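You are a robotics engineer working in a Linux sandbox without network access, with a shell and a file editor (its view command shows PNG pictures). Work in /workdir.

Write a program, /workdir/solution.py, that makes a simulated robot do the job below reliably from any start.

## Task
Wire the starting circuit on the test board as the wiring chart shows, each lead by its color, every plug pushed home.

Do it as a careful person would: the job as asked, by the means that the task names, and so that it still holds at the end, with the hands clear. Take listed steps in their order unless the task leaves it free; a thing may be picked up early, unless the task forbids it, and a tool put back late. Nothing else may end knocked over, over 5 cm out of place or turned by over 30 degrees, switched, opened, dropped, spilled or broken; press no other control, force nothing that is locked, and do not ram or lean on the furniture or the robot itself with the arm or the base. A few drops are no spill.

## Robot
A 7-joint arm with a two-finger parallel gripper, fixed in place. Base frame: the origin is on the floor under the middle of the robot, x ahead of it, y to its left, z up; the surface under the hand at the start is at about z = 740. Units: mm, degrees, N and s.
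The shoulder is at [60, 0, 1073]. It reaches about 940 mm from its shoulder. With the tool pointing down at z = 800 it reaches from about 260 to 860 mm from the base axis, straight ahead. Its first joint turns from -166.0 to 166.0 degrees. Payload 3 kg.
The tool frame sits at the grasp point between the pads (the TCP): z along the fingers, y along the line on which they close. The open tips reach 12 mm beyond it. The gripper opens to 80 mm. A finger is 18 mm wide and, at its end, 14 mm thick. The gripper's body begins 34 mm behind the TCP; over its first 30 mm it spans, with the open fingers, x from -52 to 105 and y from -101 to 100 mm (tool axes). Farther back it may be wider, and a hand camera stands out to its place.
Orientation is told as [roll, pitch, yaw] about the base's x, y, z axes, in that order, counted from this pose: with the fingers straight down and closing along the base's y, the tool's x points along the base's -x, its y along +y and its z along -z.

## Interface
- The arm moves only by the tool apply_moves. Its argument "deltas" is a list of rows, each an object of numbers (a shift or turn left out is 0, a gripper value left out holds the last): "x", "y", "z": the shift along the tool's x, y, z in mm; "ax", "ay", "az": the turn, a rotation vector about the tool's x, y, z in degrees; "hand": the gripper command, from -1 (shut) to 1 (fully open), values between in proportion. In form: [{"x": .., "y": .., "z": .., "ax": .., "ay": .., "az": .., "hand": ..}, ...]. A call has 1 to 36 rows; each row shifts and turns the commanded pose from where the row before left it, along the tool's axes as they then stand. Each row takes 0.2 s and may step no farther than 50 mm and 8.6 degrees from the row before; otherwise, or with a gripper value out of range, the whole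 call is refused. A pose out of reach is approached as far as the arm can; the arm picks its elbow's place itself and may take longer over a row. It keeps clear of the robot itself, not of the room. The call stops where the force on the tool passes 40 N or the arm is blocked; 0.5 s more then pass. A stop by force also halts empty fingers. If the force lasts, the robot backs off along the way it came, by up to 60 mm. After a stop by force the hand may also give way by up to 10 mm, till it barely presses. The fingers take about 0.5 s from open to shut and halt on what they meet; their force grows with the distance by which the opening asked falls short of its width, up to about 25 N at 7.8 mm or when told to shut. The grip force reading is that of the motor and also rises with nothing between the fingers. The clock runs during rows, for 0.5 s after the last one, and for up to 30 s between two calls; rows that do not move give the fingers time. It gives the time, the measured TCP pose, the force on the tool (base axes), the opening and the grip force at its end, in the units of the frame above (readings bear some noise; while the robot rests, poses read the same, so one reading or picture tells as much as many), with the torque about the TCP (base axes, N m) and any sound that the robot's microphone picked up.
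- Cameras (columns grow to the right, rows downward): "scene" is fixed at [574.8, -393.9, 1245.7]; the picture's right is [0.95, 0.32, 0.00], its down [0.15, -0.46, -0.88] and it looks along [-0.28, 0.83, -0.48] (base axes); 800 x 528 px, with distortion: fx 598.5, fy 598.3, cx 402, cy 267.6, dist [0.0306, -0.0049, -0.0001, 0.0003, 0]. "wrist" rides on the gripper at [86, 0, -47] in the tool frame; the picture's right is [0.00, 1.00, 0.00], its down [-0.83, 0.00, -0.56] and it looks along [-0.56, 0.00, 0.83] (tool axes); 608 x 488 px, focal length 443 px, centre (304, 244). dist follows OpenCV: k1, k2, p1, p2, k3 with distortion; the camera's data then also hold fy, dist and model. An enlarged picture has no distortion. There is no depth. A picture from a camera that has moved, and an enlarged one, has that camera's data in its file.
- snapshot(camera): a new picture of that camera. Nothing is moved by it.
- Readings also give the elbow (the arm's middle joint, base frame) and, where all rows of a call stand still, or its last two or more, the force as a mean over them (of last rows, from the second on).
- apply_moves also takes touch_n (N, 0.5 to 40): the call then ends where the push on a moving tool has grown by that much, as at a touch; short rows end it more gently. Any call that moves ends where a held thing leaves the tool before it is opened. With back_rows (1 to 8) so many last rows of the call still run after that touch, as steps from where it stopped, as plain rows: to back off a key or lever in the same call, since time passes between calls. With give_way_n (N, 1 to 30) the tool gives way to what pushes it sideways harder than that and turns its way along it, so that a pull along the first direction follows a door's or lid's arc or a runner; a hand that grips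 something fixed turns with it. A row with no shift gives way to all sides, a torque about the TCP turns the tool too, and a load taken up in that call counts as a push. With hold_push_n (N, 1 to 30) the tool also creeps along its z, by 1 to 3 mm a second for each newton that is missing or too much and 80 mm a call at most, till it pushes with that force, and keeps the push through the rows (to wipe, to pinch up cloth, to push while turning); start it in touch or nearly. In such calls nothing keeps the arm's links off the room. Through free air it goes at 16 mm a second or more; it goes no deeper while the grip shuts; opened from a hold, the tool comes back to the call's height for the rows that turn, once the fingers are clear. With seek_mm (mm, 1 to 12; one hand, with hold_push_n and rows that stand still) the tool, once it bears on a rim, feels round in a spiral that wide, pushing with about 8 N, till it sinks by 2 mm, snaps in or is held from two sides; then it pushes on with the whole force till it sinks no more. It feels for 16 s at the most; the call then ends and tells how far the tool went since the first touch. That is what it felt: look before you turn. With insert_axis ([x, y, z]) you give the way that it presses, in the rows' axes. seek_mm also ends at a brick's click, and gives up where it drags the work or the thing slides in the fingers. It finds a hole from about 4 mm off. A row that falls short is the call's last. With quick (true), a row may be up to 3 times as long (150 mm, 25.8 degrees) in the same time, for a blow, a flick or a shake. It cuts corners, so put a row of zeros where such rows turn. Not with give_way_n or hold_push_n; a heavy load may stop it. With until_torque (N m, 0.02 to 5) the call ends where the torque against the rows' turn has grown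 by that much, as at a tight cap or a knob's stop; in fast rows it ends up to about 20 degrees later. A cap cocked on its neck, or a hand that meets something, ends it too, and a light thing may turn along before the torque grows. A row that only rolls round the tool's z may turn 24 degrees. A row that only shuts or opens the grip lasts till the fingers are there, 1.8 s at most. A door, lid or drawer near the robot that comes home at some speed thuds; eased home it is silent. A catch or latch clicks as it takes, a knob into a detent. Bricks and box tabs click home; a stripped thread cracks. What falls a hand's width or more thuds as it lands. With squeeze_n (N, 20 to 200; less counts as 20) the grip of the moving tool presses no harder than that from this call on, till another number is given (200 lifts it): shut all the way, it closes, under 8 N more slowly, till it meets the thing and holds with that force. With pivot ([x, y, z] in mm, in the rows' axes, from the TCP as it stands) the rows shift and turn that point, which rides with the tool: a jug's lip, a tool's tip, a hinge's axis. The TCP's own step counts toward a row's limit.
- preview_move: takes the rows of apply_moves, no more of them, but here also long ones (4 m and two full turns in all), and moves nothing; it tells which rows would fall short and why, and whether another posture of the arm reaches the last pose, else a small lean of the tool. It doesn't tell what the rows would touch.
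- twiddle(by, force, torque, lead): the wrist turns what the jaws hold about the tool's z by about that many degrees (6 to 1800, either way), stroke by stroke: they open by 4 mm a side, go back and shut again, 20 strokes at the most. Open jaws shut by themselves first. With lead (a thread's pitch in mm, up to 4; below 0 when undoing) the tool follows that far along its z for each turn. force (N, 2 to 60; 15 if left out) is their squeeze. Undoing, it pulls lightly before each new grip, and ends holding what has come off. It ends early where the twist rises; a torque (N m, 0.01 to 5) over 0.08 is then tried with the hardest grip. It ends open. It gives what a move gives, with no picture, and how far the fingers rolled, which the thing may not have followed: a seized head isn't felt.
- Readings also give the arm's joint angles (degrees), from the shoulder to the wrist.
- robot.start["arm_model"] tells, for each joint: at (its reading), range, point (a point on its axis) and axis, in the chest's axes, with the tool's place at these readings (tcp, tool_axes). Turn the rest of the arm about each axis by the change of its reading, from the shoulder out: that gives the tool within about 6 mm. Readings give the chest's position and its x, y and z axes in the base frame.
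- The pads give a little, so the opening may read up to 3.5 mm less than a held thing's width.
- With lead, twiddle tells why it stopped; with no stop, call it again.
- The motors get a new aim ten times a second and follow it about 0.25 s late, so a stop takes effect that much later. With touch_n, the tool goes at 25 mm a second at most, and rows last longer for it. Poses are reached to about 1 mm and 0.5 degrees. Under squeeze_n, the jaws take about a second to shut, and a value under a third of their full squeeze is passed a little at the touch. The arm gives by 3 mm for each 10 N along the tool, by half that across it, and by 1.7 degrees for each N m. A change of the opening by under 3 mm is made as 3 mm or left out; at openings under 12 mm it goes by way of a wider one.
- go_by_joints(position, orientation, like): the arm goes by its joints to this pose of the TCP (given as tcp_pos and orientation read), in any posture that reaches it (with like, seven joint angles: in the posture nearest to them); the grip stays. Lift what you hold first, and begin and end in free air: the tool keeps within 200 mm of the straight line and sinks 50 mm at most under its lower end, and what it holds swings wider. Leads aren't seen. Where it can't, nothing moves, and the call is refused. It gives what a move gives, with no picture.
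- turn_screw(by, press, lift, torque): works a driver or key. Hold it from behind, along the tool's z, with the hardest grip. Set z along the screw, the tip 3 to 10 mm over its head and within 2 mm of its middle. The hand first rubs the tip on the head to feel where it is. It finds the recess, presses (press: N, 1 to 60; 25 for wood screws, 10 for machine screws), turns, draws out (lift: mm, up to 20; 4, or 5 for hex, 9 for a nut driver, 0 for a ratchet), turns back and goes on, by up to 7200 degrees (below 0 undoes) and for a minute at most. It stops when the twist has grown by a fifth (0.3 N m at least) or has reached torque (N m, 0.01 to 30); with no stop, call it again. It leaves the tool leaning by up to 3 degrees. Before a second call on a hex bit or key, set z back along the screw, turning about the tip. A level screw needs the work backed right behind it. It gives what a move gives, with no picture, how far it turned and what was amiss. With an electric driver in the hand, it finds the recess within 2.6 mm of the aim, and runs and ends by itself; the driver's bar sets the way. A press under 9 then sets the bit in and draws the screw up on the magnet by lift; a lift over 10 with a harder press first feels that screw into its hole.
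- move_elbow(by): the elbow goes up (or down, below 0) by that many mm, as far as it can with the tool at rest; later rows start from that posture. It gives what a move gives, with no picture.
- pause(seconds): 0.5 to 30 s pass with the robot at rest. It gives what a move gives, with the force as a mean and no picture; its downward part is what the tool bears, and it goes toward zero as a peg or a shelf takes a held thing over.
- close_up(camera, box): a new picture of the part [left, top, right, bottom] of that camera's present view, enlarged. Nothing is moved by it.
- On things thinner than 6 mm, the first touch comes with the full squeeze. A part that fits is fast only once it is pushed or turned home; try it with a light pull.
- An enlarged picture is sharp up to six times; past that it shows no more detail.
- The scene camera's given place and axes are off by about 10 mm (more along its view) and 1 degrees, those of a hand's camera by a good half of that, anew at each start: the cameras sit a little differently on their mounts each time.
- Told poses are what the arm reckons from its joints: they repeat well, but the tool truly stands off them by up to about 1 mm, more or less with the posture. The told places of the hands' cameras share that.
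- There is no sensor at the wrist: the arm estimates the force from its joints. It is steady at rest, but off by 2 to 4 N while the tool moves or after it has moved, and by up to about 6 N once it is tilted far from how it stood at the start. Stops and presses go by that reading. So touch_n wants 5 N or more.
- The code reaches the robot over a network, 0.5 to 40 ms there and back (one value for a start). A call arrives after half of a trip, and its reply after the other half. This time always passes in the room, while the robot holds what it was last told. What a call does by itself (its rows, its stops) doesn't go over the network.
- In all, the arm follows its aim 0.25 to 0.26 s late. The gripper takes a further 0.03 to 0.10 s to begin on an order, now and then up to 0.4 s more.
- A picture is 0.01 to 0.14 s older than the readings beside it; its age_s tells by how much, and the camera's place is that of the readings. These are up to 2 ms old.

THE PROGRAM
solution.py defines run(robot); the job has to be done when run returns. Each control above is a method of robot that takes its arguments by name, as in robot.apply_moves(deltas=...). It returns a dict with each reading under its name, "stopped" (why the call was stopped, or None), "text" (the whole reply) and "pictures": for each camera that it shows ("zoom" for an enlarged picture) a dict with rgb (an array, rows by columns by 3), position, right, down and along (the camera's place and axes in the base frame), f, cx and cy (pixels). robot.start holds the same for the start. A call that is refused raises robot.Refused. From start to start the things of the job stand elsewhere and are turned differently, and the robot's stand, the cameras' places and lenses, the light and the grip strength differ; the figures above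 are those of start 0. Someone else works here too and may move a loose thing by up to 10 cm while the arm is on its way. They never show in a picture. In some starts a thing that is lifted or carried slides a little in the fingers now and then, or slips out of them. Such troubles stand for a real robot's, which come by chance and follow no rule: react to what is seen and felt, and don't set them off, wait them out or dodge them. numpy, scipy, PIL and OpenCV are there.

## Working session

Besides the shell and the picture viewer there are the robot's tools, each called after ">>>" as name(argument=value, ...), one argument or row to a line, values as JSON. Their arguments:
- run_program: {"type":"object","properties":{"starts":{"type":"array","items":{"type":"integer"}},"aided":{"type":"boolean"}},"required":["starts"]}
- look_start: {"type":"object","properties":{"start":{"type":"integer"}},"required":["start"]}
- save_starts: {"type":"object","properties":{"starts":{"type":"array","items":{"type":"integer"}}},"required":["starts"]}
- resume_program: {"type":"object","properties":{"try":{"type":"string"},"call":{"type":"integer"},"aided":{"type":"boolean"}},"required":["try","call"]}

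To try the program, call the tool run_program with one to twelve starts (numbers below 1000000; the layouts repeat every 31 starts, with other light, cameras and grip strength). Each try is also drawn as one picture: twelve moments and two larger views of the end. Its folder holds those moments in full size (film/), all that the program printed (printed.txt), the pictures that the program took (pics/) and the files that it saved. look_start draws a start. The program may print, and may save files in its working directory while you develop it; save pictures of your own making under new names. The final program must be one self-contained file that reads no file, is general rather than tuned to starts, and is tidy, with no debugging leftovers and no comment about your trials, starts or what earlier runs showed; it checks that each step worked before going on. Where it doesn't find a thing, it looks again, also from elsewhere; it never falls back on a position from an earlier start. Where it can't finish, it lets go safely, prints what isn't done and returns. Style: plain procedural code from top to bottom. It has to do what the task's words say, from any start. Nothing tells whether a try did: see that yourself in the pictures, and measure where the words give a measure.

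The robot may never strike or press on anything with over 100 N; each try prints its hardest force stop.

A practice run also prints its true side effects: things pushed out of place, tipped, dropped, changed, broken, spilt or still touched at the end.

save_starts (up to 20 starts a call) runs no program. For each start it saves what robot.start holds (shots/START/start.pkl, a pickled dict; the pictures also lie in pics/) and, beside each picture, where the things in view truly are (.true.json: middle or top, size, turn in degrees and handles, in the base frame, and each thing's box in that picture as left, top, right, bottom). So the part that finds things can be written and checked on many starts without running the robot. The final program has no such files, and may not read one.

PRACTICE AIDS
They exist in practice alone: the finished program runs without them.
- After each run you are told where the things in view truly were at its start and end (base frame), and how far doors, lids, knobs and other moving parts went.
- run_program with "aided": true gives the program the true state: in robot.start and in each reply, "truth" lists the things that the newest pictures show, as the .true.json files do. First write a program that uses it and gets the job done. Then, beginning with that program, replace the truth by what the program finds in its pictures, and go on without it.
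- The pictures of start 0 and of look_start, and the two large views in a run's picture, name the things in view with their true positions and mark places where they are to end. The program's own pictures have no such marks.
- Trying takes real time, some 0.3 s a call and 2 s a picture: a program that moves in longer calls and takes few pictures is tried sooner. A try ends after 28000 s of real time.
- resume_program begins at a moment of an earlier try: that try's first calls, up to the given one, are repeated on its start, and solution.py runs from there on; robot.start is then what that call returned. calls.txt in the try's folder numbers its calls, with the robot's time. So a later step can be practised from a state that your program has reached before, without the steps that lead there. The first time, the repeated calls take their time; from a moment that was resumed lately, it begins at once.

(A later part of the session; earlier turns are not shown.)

View /workdir/tmp/m1.png

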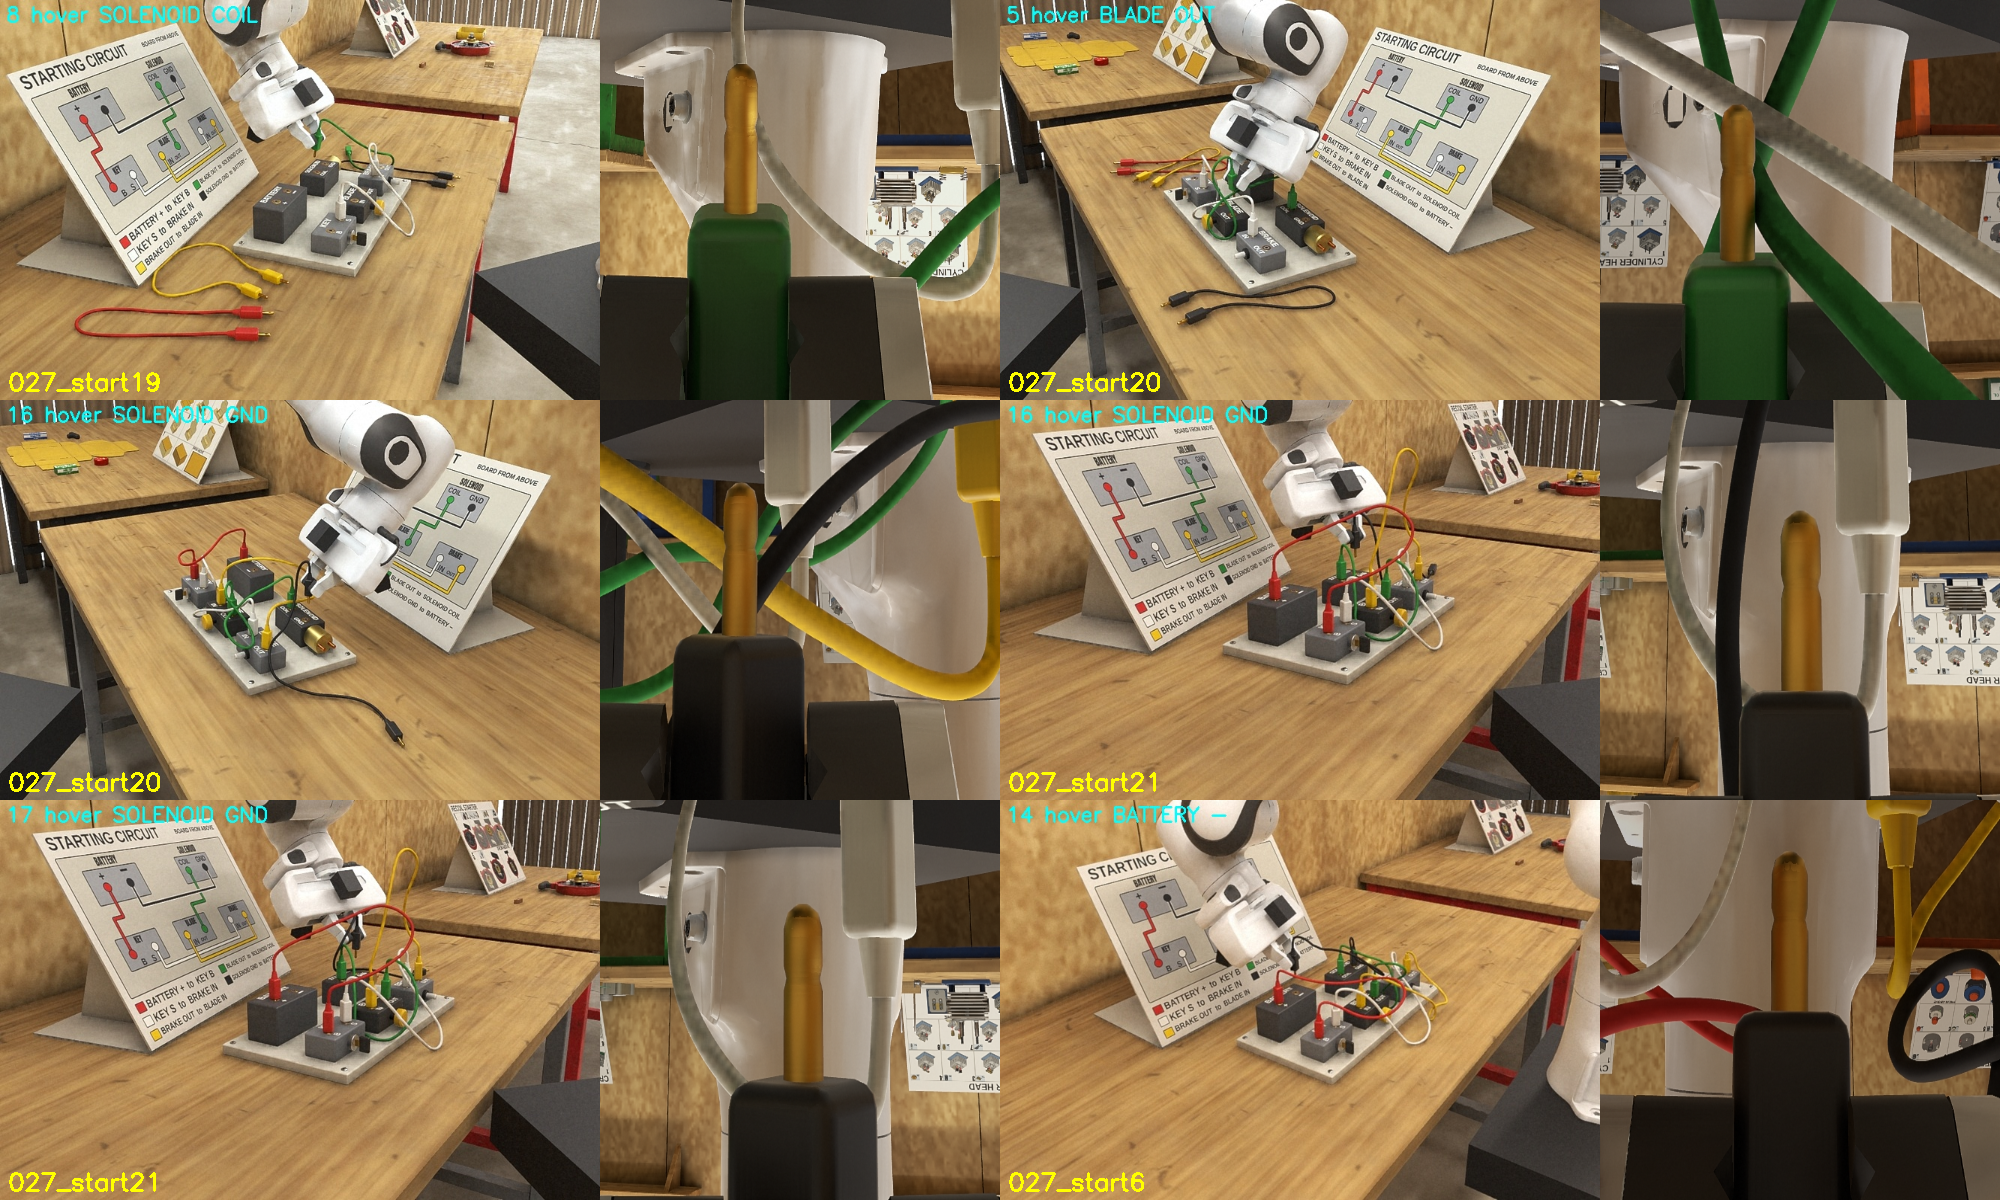

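```bash
cd /workdir && wc -l src/*.py && cat src/10_head.py src/20_geom.py src/40_arm.py
```

```text
   62 src/10_head.py
   40 src/15_dbg.py
   80 src/20_geom.py
   52 src/30_board.py
  264 src/40_arm.py
  116 src/45_calib.py
  205 src/50_plugs.py
   47 src/55_hold.py
  222 src/60_plan.py
  370 src/70_act.py
  110 src/80_check.py
   51 src/90_run.py
 1619 total
"""Wires the starting circuit on the test board.

Each plug is taken from the bench with the hand leaning over its cable, turned
upright, and pushed into its socket until it snaps.  Units: mm, degrees, N.

Board frame: origin on the bench under the middle of the board, u along the
board (left to right on the chart), v toward the chart, z up.
The hand's attitude is a heading (where its camera side points) and a tilt
about the closing line (above 0: camera side raised).
"""
from contextlib import suppress

import cv2
import numpy as np
from scipy.optimize import least_squares, minimize
from scipy.spatial.transform import Rotation

# The circuit as the chart gives it: colour and the two sockets.
CHART = {
    "white": ("BRAKE IN", "KEY S"),
    "green": ("BLADE OUT", "SOLENOID COIL"),
    "yellow": ("BLADE IN", "BRAKE OUT"),
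    "red": ("KEY B", "BATTERY +"),
    "black": ("SOLENOID GND", "BATTERY -"),
}

# The board: socket mouths, and solid parts as (u0, u1, v0, v1, top).
SOCKETS = {
    "KEY B": (-133, -45, 43.5), "KEY S": (-91, -45, 43.5),
    "BLADE IN": (-21, -45, 43.5), "BLADE OUT": (21, -45, 43.5),
    "BRAKE IN": (91, -45, 43.5), "BRAKE OUT": (133, -45, 43.5),
    "BATTERY +": (-116, 45, 65.5), "BATTERY -": (-74, 45, 65.5),
    "SOLENOID COIL": (54, 45, 49.5), "SOLENOID GND": (96, 45, 49.5),
}
PLATE = (-170, 170, -90, 90, 12)
DARK_BLOCKS = [(-142, -47, 23, 70, 64), (36, 115, 25, 68, 48), (-37, 37, -64, -21, 42)]
GREY_BLOCKS = [(-149, -75, -64, -21, 42), (75, 149, -64, -21, 42)]
FITTINGS = [(115, 149, 28, 63, 47), (149, 162, 33, 58, 35), (-122, -102, -93, -64, 38),
            (-13, 13, -86, -64, 40), (103, 121, -85, -64, 36)]
BENCH_Z = 740.0

# The chart's face: its width, and (v, z) of its foot and top in its own frame.
CHART_WIDTH = 420.0
CHART_FACE = ((-96, 0), (55, 263))

BODY, PIN = 26.0, 14.0  # lengths of a plug's body and pin

LANE = 255.0  # how far from the first socket a lead's free plug is laid
HANG = 440.0  # height of the TCP over the bench at which a lead hangs clear
TETHER = 275.0  # how far a plug may go from the other one once that is seated

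LEAN = 49.0  # tilt at which a plug is taken for plugging in
PLUGGING = (0, LEAN)  # a grip is the hand's turn from the pin's heading, and its tilt
MOVING = [(turn + skew, tilt) for skew, tilt in ((0, 0), (0, 22), (-18, 0), (18, 0), (0, -20), (0, 36), (-18, 22), (18, 22))
          for turn in (0, 180)]  # grips for laying a lead elsewhere
GRIP_BACK, GRIP_RISE = 6.0, 9.5  # for plugging in, the TCP lies so far behind the body's middle and above it
HOVER = 40.0  # height of a plug's body over its socket before it is put in
CRUISE = 245.0  # height of the TCP over the bench at which the empty hand travels

UP = np.array([0.0, 0.0, 1.0])
TOOL_DOWN = np.diag([-1.0, 1.0, -1.0])


# ---------------------------------------------------------------- geometry

def toward(angle):
    return np.array([np.cos(np.radians(angle)), np.sin(np.radians(angle)), 0.0])


def bearing(vector):
    return np.degrees(np.arctan2(vector[1], vector[0]))


def wrap(angle, middle=0.0):
    return (angle - middle + 180.0) % 360.0 - 180.0 + middle


def spin(angle):
    return np.column_stack([toward(angle), toward(angle + 90), UP])


def turned(rotation_vector):
    return cv2.Rodrigues(np.radians(np.asarray(rotation_vector, float)))[0]


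def attitude(heading, tilt):
    sin, cos = np.sin(np.radians(tilt)), np.cos(np.radians(tilt))
    x, z = cos * toward(heading) + sin * UP, sin * toward(heading) - cos * UP
    return np.column_stack([x, np.cross(z, x), z])


def from_board(board, points):
    """board is (x, y, z, yaw) of the board frame."""
    return np.asarray(points, float) @ spin(board[3]).T + board[:3]


def to_board(board, points):
    return (np.asarray(points, float) - board[:3]) @ spin(board[3])


def camera_of(picture, mount=np.zeros(6)):
    """Place and axes of a picture's camera, corrected by a shift and a turn of its mount."""
    axes = np.column_stack([picture["right"], picture["down"], picture["along"]])
    return np.asarray(picture["position"]) + axes @ mount[:3], axes @ turned(mount[3:])


def project(view, points):
    """Pixel indices (column, row) of base-frame points; far off the picture if behind it."""
    local = (np.asarray(points, float) - view["eye"]) @ view["axes"]
    x, y = (local[..., k] / np.maximum(local[..., 2], 1.0) for k in (0, 1))
    if "dist" in view:
        k1, k2, p1, p2, k3 = view["dist"]
        rr = np.minimum(x * x + y * y, 2.0)
        gain = 1 + rr * (k1 + rr * (k2 + rr * k3))
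        x, y = (x * gain + 2 * p1 * x * y + p2 * (rr + 2 * x * x),
                y * gain + 2 * p2 * x * y + p1 * (rr + 2 * y * y))
    return np.stack([view["f"] * x + view["cx"], view.get("fy", view["f"]) * y + view["cy"]], -1) - 0.5


def make_view(picture, mount=np.zeros(6)):
    eye, axes = camera_of(picture, mount)
    return dict(picture, eye=eye, axes=axes)


def sample(image, pixels, outside=0.0):
    """The image's values at an array of pixels of any shape."""
    flat = np.clip(pixels, -1e4, 1e4).astype(np.float32).reshape(-1, 2)
    rows = np.resize(flat, (len(flat) // 2048 + 1, 2048, 2))
    values = cv2.remap(image, rows, None, cv2.INTER_LINEAR, borderValue=(outside,) * 4)
    return values.reshape(-1, *image.shape[2:])[:len(flat)].reshape(pixels.shape[:-1] + image.shape[2:])


def level_grid(middle, half, cell):
    """Square grid of level points; columns run along x and rows along y."""
    steps = np.arange(-round(half / cell), round(half / cell) + 1) * cell
    x, y = np.meshgrid(steps, steps)
    return np.stack([x, y, np.zeros_like(x)], -1) + middle


def ramp(value, zero, one):
    return np.clip((value - zero) / (one - zero), 0.0, 1.0)


# ---------------------------------------------------------------- the arm and its clearance

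def swing_of(position, heading, tilt):
    """Heading counted from the way back to the robot, in the turn that the wrist allows."""
    return wrap(heading - bearing(position) - 180.0, 45.0 - 0.9 * max(tilt, 0.0))


def swung(position, swing, tilt):
    """The goal with that swing, as far as the last joint allows it."""
    spare = 1.35 * max(tilt, 0.0)
    return position, bearing(position) + 180 + np.clip(swing, -104 - spare, 198 - 0.6 * spare), tilt


def angle_about(axis, start, end):
    return np.degrees(np.arctan2(np.cross(start, end) @ axis, start @ end))


def posture(job, position, heading, tilt):
    """The elbow-up posture for a pose: joint angles, their margin to limits and a straight wrist, and the forearm."""
    x, _, z = attitude(heading, tilt).T
    out, leaning = toward(bearing(position - job["shoulder"])), abs(tilt) > 20
    forearm = out - UP
    for _ in range(6):
        offset = forearm if leaning else out
        offset = offset - (offset @ z) * z
        offset /= np.linalg.norm(offset)
        wrist = position - 207 * z - 88 * offset - job["shoulder"]
        reach, out = np.linalg.norm(wrist), toward(bearing(wrist))
        if reach > 715:
            return np.zeros(7), -1.0, np.array([position, position])
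        upper = np.arccos(wrist[2] / reach) - np.arccos((326.6 ** 2 + reach ** 2 - 392.8 ** 2) / (2 * 326.6 * reach))
        elbow = 326.6 * (np.sin(upper) * out + np.cos(upper) * UP)
        lower = np.degrees(np.arctan2((wrist - elbow) @ out, (wrist - elbow)[2])) + 12.1
        forearm = np.sin(np.radians(lower)) * out + np.cos(np.radians(lower)) * UP
    lean = np.degrees(upper) - 14.6
    hinge = np.cross(offset, z)
    joints = np.array([bearing(out), lean, 0, lower - lean, angle_about(forearm, np.cross(UP, out), hinge),
                       angle_about(hinge, forearm, z), wrap(angle_about(z, -offset, x), -45)])
    low, high = job["limits"].T
    margin = min((joints - low).min(), (high - joints).min(), joints[3] - 25, 2 * (joints[5] - 10) if leaning else 90)
    return joints, margin, np.linspace(wrist, elbow, 8) + job["shoulder"]


def prism(outline, y0, y1, pitch=7.0):
    """Points on a solid of the hand: an outline in the tool's x-z plane, drawn along y."""
    outline = np.array(outline, float)
    edge = np.vstack([np.linspace(a, b, int(np.linalg.norm(b - a) / pitch) + 1, endpoint=False)
                      for a, b in zip(outline, np.roll(outline, -1, 0))])
    return np.array([(x, y, z) for y in np.linspace(y0, y1, int((y1 - y0) / pitch) + 2) for x, z in edge])


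HAND = np.vstack([
    prism([(-20, -34), (20, -34), (30, -100), (-30, -100)], -102, 102),
    prism([(-52, -46), (-30, -46), (-30, -86), (-52, -86)], -18, 18),
    prism([(96, -50), (115, -75), (92, -90), (74, -65)], -15, 15),
    prism([(80, -72), (88, -84), (30, -108), (28, -94)], -7, 7),
    prism([(-36, -100), (36, -100), (36, -168), (-36, -168)], -94, 105, 12),
    prism([(-48, -108), (48, -108), (50, -285), (-50, -285)], -45, 45, 14)])


def finger_points(opening):
    inner = opening / 2
    finger = np.vstack([prism([(-9, 12), (9, 12), (9, -8), (-9, -8)], inner, inner + 14, 4),
                        prism([(-10, -22), (10, -22), (10, -34), (-10, -34)], inner + 13, inner + 27, 5)])
    return np.vstack([finger, finger * [1, -1, 1]])


def board_solid(board, box):
    """A box of the board frame as a solid: (middle, axes, half sizes)."""
    middle = from_board(board, [(box[0] + box[1]) / 2, (box[2] + box[3]) / 2, box[4] / 2])
    return middle, spin(board[3]), np.array([box[1] - box[0], box[3] - box[2], box[4]]) / 2


def chart_solid(chart):
    foot, top = np.array(CHART_FACE, float)
    slope = np.append(0.0, top - foot) / np.linalg.norm(top - foot)
    axes = spin(chart[3]) @ np.column_stack([[1, 0, 0], np.cross(slope, [1, 0, 0]), slope])
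    middle = from_board(chart, np.append(0.0, (foot + top) / 2)) + 10 * axes[:, 1]
    return middle, axes, np.array([CHART_WIDTH / 2 + 8, 18, np.linalg.norm(top - foot) / 2 + 8])


def distance_to(solids, points):
    """Distance of each point from the nearest solid, below 0 inside one."""
    nearest = np.full(len(points), np.inf)
    for middle, axes, half in solids:
        over = np.abs((points - middle) @ axes) - half
        nearest = np.minimum(nearest, np.linalg.norm(np.maximum(over, 0), axis=1) + np.minimum(over.max(1), 0))
    return nearest


def fixed_solids(job):
    boxes = [PLATE] + DARK_BLOCKS + GREY_BLOCKS + FITTINGS
    for u, v, z in (SOCKETS[name] for name in job["seated"]):
        boxes.append((u - 7, u + 7, v - 7, v + 7, z + 26))
        boxes.append((u - 3, u + 3, v - 3, v + 3, z + 38))
    return [board_solid(job["board"], box) for box in boxes] + [chart_solid(job["chart"])]


def room_at(job, solids, position, heading, tilt, opening):
    """Clearance of the fingers, clearance of the hand and arm, and the joints' margin at a pose."""
    axes = attitude(heading, tilt)
    _, margin, forearm = posture(job, position, heading, tilt)
    links = min(distance_to(solids, forearm).min(), forearm[:, 2].min() - job["board"][2]) - 80
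    hand = distance_to(solids, HAND @ axes.T + position).min()
    return distance_to(solids, finger_points(opening) @ axes.T + position).min(), min(hand, links), margin


# ---------------------------------------------------------------- moving

def tool_pose(job):
    reading = job["reading"]
    return (np.array(reading["tcp_pos"], float),
            Rotation.from_euler("xyz", reading["orientation"], degrees=True).as_matrix() @ TOOL_DOWN)


def tool_state(job):
    """The present position, heading and tilt."""
    position, axes = tool_pose(job)
    return position, bearing(axes[:, 1]) + 90, np.degrees(np.arctan2(axes[2, 0], -axes[2, 2]))


def rows_through(position, axes, poses):
    rows = []
    for next_position, next_axes in poses:
        turn = Rotation.from_matrix(axes.T @ next_axes).as_rotvec(degrees=True)
        count = int(np.linalg.norm(turn) / 8.4) + 1
        for _ in range(count):
            step = axes.T @ (next_position - position) / count
            rows.append(dict(zip(("x", "y", "z", "ax", "ay", "az"), map(float, [*step, *turn / count]))))
            axes = axes @ turned(turn / count)
        position = next_position
    return rows


def path_through(state, goals, step):
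    """States, a row apart, from state through the goals; the heading keeps within the last joint's turn."""
    path = []
    for goal in goals:
        start = np.array([*state[0], swing_of(*state), state[2]])
        change = np.array([*goal[0], swing_of(*goal), goal[2]]) - start
        sweep = abs(change[3] + wrap(bearing(goal[0]) - bearing(state[0])))
        count = int(max(np.linalg.norm(change[:3]) / step, np.hypot(sweep, change[4]) / 6.5)) + 1
        for point in start + np.outer(np.arange(1, count + 1) / count, change):
            path.append(swung(point[:3], *point[3:]))
        path[-1] = goal
        state = goal
    return path


def send(job, rows, **options):
    """Runs rows and notes what was heard; True if all of them ran."""
    for first in range(0, len(rows), 36):
        job["reading"] = job["robot"].apply_moves(deltas=rows[first:first + 36], **options)
        job["heard"] += " " + str(job["reading"].get("heard", ""))
        job["popped"] |= "pop" in str(job["reading"].get("heard", ""))
        dbg_move(job, rows[first:first + 36], options)  # DBG
        if job["reading"]["stopped"]:
            return False
    return True


def rows_to(job, goals, step=35.0):
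    path = path_through(tool_state(job), goals, step)
    return rows_through(*tool_pose(job), [(p, attitude(heading, tilt)) for p, heading, tilt in path])


def move(job, *goals, step=35.0, opening=None, **options):
    """Moves through goals, each (position, heading, tilt); True on arrival."""
    rows = rows_to(job, goals, step)
    if opening is not None:
        rows[0]["hand"] = opening / 40.0 - 1.0
    return send(job, rows, **options) and np.linalg.norm(tool_pose(job)[0] - goals[-1][0]) < 8


def shift(job, vector, step=35.0, **options):
    """Shifts the commanded pose, whatever load the tool bears."""
    count = int(np.linalg.norm(vector) / step) + 1
    row = dict(zip("xyz", map(float, tool_pose(job)[1].T @ vector / count)))
    return send(job, [row] * count, **options)


def set_grip(job, opening):
    send(job, [{"hand": opening / 40.0 - 1.0}])
    return job["reading"]["grip_width"]


def raise_elbow(job):
    if abs(job["reading"]["joint angles"][2]) > 15:
        with suppress(job["robot"].Refused):
            job["reading"] = job["robot"].move_elbow(by=300)
        dbg_move(job, [], {})  # DBG


def rise(job, goal):
    """Moves up to goal; where the arm is too folded or too stretched for that, it makes room as well."""
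    outward = toward(bearing(goal[0])) * (100 if np.linalg.norm(goal[0][:2]) < 550 else -60)
    return move(job, goal, step=25) or move(job, (goal[0] + outward, goal[1], 0.0), step=25)


def travel(job, goal, opening=None):
    """Takes the empty hand to goal: up, across above the leads and the chart, and down."""
    position, heading, tilt = tool_state(job)
    near = np.linalg.norm((goal[0] - position)[:2]) < 25 and abs(wrap(goal[1] - heading)) < 15 and abs(goal[2] - tilt) < 15
    if near:
        return move(job, goal, opening=opening)
    height = BENCH_Z + (CRUISE if "chart" in job else 340)
    while True:
        start = (np.append(position[:2], max(position[2], height)), heading, tilt)
        end = (np.append(goal[0][:2], max(goal[0][2], height)), *goal[1:])
        if height >= BENCH_Z + 340 or all(
                distance_to([chart_solid(job["chart"])], HAND @ attitude(h, t).T + p).min() > 25
                for p, h, t in path_through(start, [end], 35.0)):
            break
        height += 40
    risen = rise(job, start)
    raise_elbow(job)
    if not risen or abs(job["reading"]["joint angles"][2]) > 70:
        reset_posture(job, end)
    if not move(job, end, opening=opening) and not reset_posture(job, end):
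        return False
    return move(job, goal)


def reset_posture(job, goal):
    """Goes by the joints to the elbow-up posture of a pose high over the bench."""
    position = np.append(goal[0][:2], max(goal[0][2], BENCH_Z + 380))
    shift(job, UP * max(0.0, BENCH_Z + 380 - tool_pose(job)[0][2]))
    angles = Rotation.from_matrix(attitude(*goal[1:]) @ TOOL_DOWN).as_euler("xyz", degrees=True)
    try:
        job["reading"] = job["robot"].go_by_joints(position=position.tolist(), orientation=angles.tolist(),
                                                   like=posture(job, position, *goal[1:])[0].tolist())
    except job["robot"].Refused:
        return False
    return not job["reading"]["stopped"] and move(job, goal)


def photograph(job, box=None, steady=False):
    """A view of the wrist camera, enlarged if a box is given."""
    if not steady:
        job["reading"] = job["robot"].pause(seconds=0.5)
    if box is None:
        picture = job["robot"].snapshot(camera="wrist")["pictures"]["wrist"]
    else:
        picture = job["robot"].close_up(camera="wrist", box=[int(edge) for edge in box])["pictures"]["zoom"]
    dbg_picture(job, picture)  # DBG
    return make_view(dict(picture, tool=tool_pose(job), opening=job["reading"]["grip_width"]), job["mount"])


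def viewpoint(job, target, distance, swing=0.0, tilt=34.0):
    """The goal at which the wrist camera looks at target from that distance."""
    heading = bearing(target) + 180 + swing
    return target - attitude(heading, tilt) @ (job["eye"] + distance * job["gaze"]), heading, tilt


def look_down(job, target, distance):
    """A view of target from above and from the robot's side of the bench, or None."""
    swing = wrap(job["board"][3] + 90 - bearing(target))
    for tilt in (30, 15, 0, -15):
        goal = viewpoint(job, target, distance, swing, tilt)
        if posture(job, *goal)[1] > 15 and travel(job, goal, opening=80):
            return photograph(job)
    return None
```

```bash
cd /workdir && cat src/60_plan.py
```

```text
# ---------------------------------------------------------------- planning

def loose_solids(job, plug):
    """The loose plugs other than the given one, as solids."""
    return [(other[:3] + toward(other[3]) * 2, spin(other[3]), np.array([25.0, 7.0, 6.0]))
            for plugs in job["loose"].values() for other in plugs if np.linalg.norm(other[:3] - plug[:3]) > 8]


def grasp_of(job, plug, grip=PLUGGING):
    """The pose for taking a plug.  For plugging in, the hand leans over the cable as far as the bench lets it
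    and no farther than the plug's rise asks; otherwise the finger tips stay above any cable."""
    turn, tilt = grip
    if grip == PLUGGING:
        tilt += min(plug[4], 0.0)
        position = plug[:3] + attitude(plug[3], tilt) @ attitude(0, LEAN).T @ [-GRIP_BACK, 0, GRIP_RISE]
        return np.append(position[:2], max(position[2], job["board"][2] + 6 + GRIP_RISE)), plug[3], tilt
    tips = toward(abs(tilt)) @ [12, 9, 0]
    return np.append(plug[:2], tips + max(plug[2] - 2, job["board"][2] + 5)), plug[3] + turn, tilt


def squared(grip):
    """The grip as it is once the closing fingers have turned the plug."""
    return 180 * round(grip[0] / 180), grip[1]


def raised(goal, height):
    return goal[0] + height * UP, *goal[1:]


def look_pose(grasp):
    """Where the camera sees the plug well, a little short of a grasp."""
    position, heading, tilt = grasp
    return position + 65 * UP - (25 + 0.3 * tilt) * toward(heading), heading, tilt


def fits(job, solids, grasp, spare=0.0):
    """Whether the open hand can look at a plug and take it."""
    if distance_to(solids, HAND[::3] @ attitude(*grasp[1:]).T + grasp[0]).min() < 3 + spare:
        return False
    for pose in (grasp, look_pose(grasp)):
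        fingers, hand, margin = room_at(job, solids, *pose, 26)
        if fingers < 1.5 + spare or hand < 3 + spare or margin < 5 + spare:
            return False
    return True


def map_at(job, image, points):
    return sample(image.astype(np.float32), (to_board(job["board"], points) - MAP[0, 0])[..., :2] / MAP_CELL)


def distances_within(cells):
    return cv2.distanceTransform(cells.astype(np.uint8), cv2.DIST_L2, 5) * MAP_CELL


def edge_distances(job):
    """For each cell of the map, how far it lies inside the part of the bench top that has been seen."""
    top = (job["top"] | inside(PLATE, MAP, 40)).astype(np.uint8)
    for step, size in ((cv2.MORPH_CLOSE, 4), (cv2.MORPH_OPEN, 13), (cv2.MORPH_CLOSE, 21)):
        top = cv2.morphologyEx(top, step, np.ones((size, size)), borderValue=0)
    return distances_within(top)


def bare_for(job, colour):
    """The cells of the map that are bare wood once the lead of that colour is lifted."""
    return job["map"]["wood"] | cv2.dilate(job["map"][colour].astype(np.uint8), np.ones((3, 3))).astype(bool)


def free_spots(job, plug):
    """Places with a heading where a plug would lie on bare wood, well inside the bench's edges."""
    own = np.linalg.norm((from_board(job["board"], MAP) - plug[:3] + 12 * toward(plug[3]))[..., :2], axis=2) < 40
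    bare, edges = job["map"]["wood"] | own & ~inside(PLATE, MAP, 3), edge_distances(job)
    points = from_board(job["board"], MAP[::5, ::5][(edges[::5, ::5] > 50) & bare[::5, ::5]]) + 6 * UP
    spots = []
    for heading in np.arange(0, 360, 15) + job["board"][3]:
        patch = round_plug(np.array([0, 0, 0, heading]), np.arange(-34, 39, 3), np.arange(-36, 37, 3)).reshape(-1, 3)
        clear = (map_at(job, bare, points[:, None] + patch) < 0.5).sum(1) <= 2
        spots += [[*point, heading, 0] for point in points[clear]]
    return np.array(spots).reshape(-1, 5)


def usable_grips(job, plug, grips, spare=0.0):
    """Those of the grips for which there is room at a plug and which have not failed there."""
    solids = fixed_solids(job) + loose_solids(job, plug)
    failed = [grip for place, grip in job["missed"] if np.linalg.norm(place - plug[:3]) < 8]
    return [grip for grip in grips if failed.count(grip) < 1 + (grip == PLUGGING) and len(failed) < 5
            and fits(job, solids, grasp_of(job, plug, grip), spare)]


def sprung_back(spots, plug, anchor):
    """Where a plug that is moved to each spot comes to rest: its cable takes back half of a stretch and most of a turn."""
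    away, before = (spots[:, :3] - anchor) * [1, 1, 0], (plug[:3] - anchor) * [1, 1, 0]
    radius = np.linalg.norm(away, axis=1, keepdims=True)
    turn = wrap(bearing(away.T) - bearing(before) + plug[3] - spots[:, 3])
    return np.column_stack([spots[:, :3] - away / radius * np.clip(0.5 * (radius - np.linalg.norm(before)), 0, 35),
                            spots[:, 3] + np.clip(0.8 * turn, -30, 30), spots[:, 4]])


def plan_shift(job, plug, socket):
    """For the free plug of a lead that is seated in socket: a grip, and a spot where it could be taken for plugging in; or None."""
    solids, anchor = fixed_solids(job) + loose_solids(job, plug), from_board(job["board"], SOCKETS[socket])
    grips, spots = usable_grips(job, plug, MOVING, -1.0), free_spots(job, plug)
    away, sprung = spots[:, :3] - anchor, sprung_back(spots, plug, anchor)
    bend = np.abs(wrap(spots[:, 3] - bearing(away.T)))
    others = np.maximum.reduce([job["map"][colour] for colour in CHART if socket not in CHART[colour]])
    cost = np.linalg.norm(spots[:, :3] - plug[:3], axis=1) + 1.2 * np.abs(wrap(spots[:, 3] - plug[3])) + 1.5 * np.maximum(bend - 45, 0)
    cost += 150 * sum(np.linalg.norm(spots[:, :3] - old, axis=1) < 25 for old in job["tried"])
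    cost += 8 * np.maximum(40 - map_at(job, distances_within(~others), sprung[:, :3]), 0)
    order = np.argsort(cost)
    order = order[(np.linalg.norm(away, axis=1) + 0.4 * bend < TETHER + 45)[order]]
    for spare, spare_after in ((10.0, 4.0), (3.0, 0.0), (3.0, None)) if grips else ():
        for spot, rest in zip(spots[order[:1200]], sprung[order[:1200]]):
            if (spare_after is None or fits(job, solids, grasp_of(job, rest), spare_after)) and fits(job, solids, grasp_of(job, spot), spare):
                for grip in grips[:4]:
                    grasp, place = grasp_of(job, plug, grip), grasp_of(job, spot, squared(grip))
                    if abs(swing_of(*place) - swing_of(*grasp)) < 200 and fits(job, solids, place):
                        return grip, spot
    return None


def plan_laying(job, colour, grip, near):
    """For a lead that hangs from the hand: where the hand lands its lower end, and the spot for the held end."""
    bare = bare_for(job, colour)
    solids = fixed_solids(job) + loose_solids(job, np.zeros(5))
    spots = free_spots(dict(job, map={"wood": bare}), np.zeros(5))
    back = -axis_of(spots)[:, None]
    lines = spots[:, None, :3] + np.arange(0, 281, 8)[:, None] * back
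    room = distances_within(bare | (edge_distances(job) == 0))
    cost = (0.3 * np.linalg.norm(spots[:, :3] - near, axis=1) + 6 * np.maximum(110 - map_at(job, edge_distances(job), lines).min(1), 0)
            + 8 * np.maximum(50 - map_at(job, room, lines), 0).mean(1) + 1000 * inside(PLATE, to_board(job["board"], lines), 50).any(1)
            + 5 * np.maximum(120 - distance_to([chart_solid(job["chart"])], lines[:, -1]), 0))
    cost += 150 * sum(np.linalg.norm(spots[:, :3] - old, axis=1) < 40 for old in job["tried"])
    for index in np.argsort(cost)[:2000]:
        place = grasp_of(job, spots[index], grip)
        landing = swung(np.append(lines[index, -1, :2], job["board"][2] + HANG), swing_of(*place), 0)
        if fits(job, solids, grasp_of(job, spots[index]), 12) and fits(job, solids, place, 5) and posture(job, *landing)[1] > 5:
            return landing, spots[index]
    return None


def cable_grasps(job, colour):
    """Straight stretches of a lead on bare wood, each with a grip; those a little behind a plug come first."""
    points = from_board(job["board"], MAP[job["map"][colour] & (edge_distances(job) > 15)]) + 6 * UP
    plugs = [plug[:3] for plug in job["loose"][colour]]
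    cable, options, looked = cv2.dilate(job["map"][colour].astype(np.uint8), np.ones((3, 3))), [], []
    for heading in np.arange(0, 180, 15) if len(points) else []:
        origin = np.array([0, 0, 0, heading])
        line, flanks = (round_plug(origin, np.arange(-12, 13, 3), across).reshape(-1, 3)
                        for across in ([0], [side * gap for side in (-1, 1) for gap in range(9, 22, 3)]))
        straight = map_at(job, cable, points[:, None] + line).mean(1)
        clear = map_at(job, job["map"]["wood"], points[:, None] + flanks).mean(1)
        good = (straight > 0.85) & (clear > 0.75)
        for point, value in zip(points[good], (straight + 5 * clear)[good]):
            ahead = min((plug - point for plug in plugs), key=np.linalg.norm, default=70 * toward(heading))
            options.append((value - abs(np.linalg.norm(ahead) - 60) / 40, np.append(point, [heading + 180 * (ahead @ toward(heading) < 0), 0])))
    for _, stretch in sorted(options, key=lambda option: -option[0]):
        if all(np.linalg.norm(stretch[:3] - other[:3]) > 15 for other in looked):
            looked.append(stretch)
            for grip in usable_grips(job, stretch, MOVING, 1.0)[:1]:
                yield stretch, grip


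def seat_pose(job, socket, heading, hold, height=0.0):
    """The pose in which a held plug, sitting straight, has its body height above the socket's mouth."""
    root = from_board(job["board"], SOCKETS[socket]) + height * UP
    return root - attitude(heading, LEAN - 90) @ attitude(0, LEAN).T @ hold[:3], heading, LEAN - 90


def heading_values(job, socket, seated):
    """For each heading with room for the hand at a socket, how ample that room is."""
    solids = fixed_solids(dict(job, seated=[name for name in seated if name != socket]))
    values = {}
    for heading in job["board"][3] + np.arange(-70, 171, 5):
        fingers, hand, margin = room_at(job, solids, *seat_pose(job, socket, heading, NOMINAL_HOLD, 1), 23)
        if min(fingers, hand) > 1 and margin > 4:
            margin = min(margin, posture(job, *seat_pose(job, socket, heading, NOMINAL_HOLD, 70))[1])
            values[heading] = min(hand, 1.5 * (margin - 3), 15) + 0.02 * min(hand, 2 * margin)
    return values


def lane_spot(job, socket, lane, distance):
    return np.append(from_board(job["board"], [*SOCKETS[socket][:2], 6]) + distance * toward(lane), [lane, 0])


def landing_pose(job, hover, lane):
    """Where the hand is when the hanging plug is over the far end of its lane."""
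    return np.append(hover[0][:2], job["board"][2] + HANG) + (LANE + 45) * toward(lane) + 60 * toward(hover[1]), hover[1], 0.0


def lane_values(job, colour, socket):
    """For each direction from a socket, how well the lead's free plug would lie there."""
    bare, edges, values = bare_for(job, colour), edge_distances(job), {}
    others = dict(job, seated=[*job["seated"], socket], loose={name: plugs for name, plugs in job["loose"].items() if name != colour})
    solids = fixed_solids(others) + loose_solids(others, np.zeros(5))
    standing = from_board(job["board"], np.reshape([SOCKETS[name] for name in job["seated"]], (-1, 3)))
    for lane in job["board"][3] + np.arange(-180, 180, 5):
        strip = round_plug(lane_spot(job, socket, lane, LANE), np.arange(-60, 91, 3), np.arange(-45, 46, 3))
        edge = map_at(job, edges, strip[15]).min()
        if edge < 30 or inside(PLATE, to_board(job["board"], strip), 5).any() or distance_to([chart_solid(job["chart"])], strip[15]).min() < 110:
            continue
        _, hand, margin = np.mean([np.clip(room_at(job, solids, *grasp_of(job, lane_spot(job, socket, lane, LANE + off)), 27), -5, 20)
                                   for off in (-30, 0, 20)], axis=0)
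        clutter = (map_at(job, bare, strip) < 0.5).sum()
        along, across, _ = ((standing - lane_spot(job, socket, lane, 0)[:3]) @ spin(lane)).T
        failed = sum(name == socket and abs(wrap(lane - old)) < 25 for name, old in job["failed"])
        values[lane] = (0.4 * hand + 0.25 * margin + 0.15 * min(edge, 70) - 5 * min(clutter, 8) / 8 - 0.06 * clutter
                        - 4 * (ramp(np.abs(across), 45, 15) * (along > 0)).sum() - 10 * failed)
    return values


def plan_lead(job, colour):
    """The socket to fill first, the hand's heading there and the lane for the free plug, or None."""
    options = []
    for first, second in (CHART[colour], CHART[colour][::-1]):
        later = max(heading_values(job, second, [*job["seated"], first]).values(), default=-99)
        lanes = lane_values(job, colour, first)
        for heading, room in heading_values(job, first, job["seated"]).items():
            options += [(value + min(room, 13) + 0.2 * room + min(later, 12) + 0.12 * min(abs(wrap(heading - lane)), 90), first, heading, lane)
                        for lane, value in lanes.items()]
    return next(((socket, heading, lane) for _, socket, heading, lane in sorted(options, reverse=True)
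                 if posture(job, *landing_pose(job, seat_pose(job, socket, heading, NOMINAL_HOLD), lane))[1] > 5), None)
```

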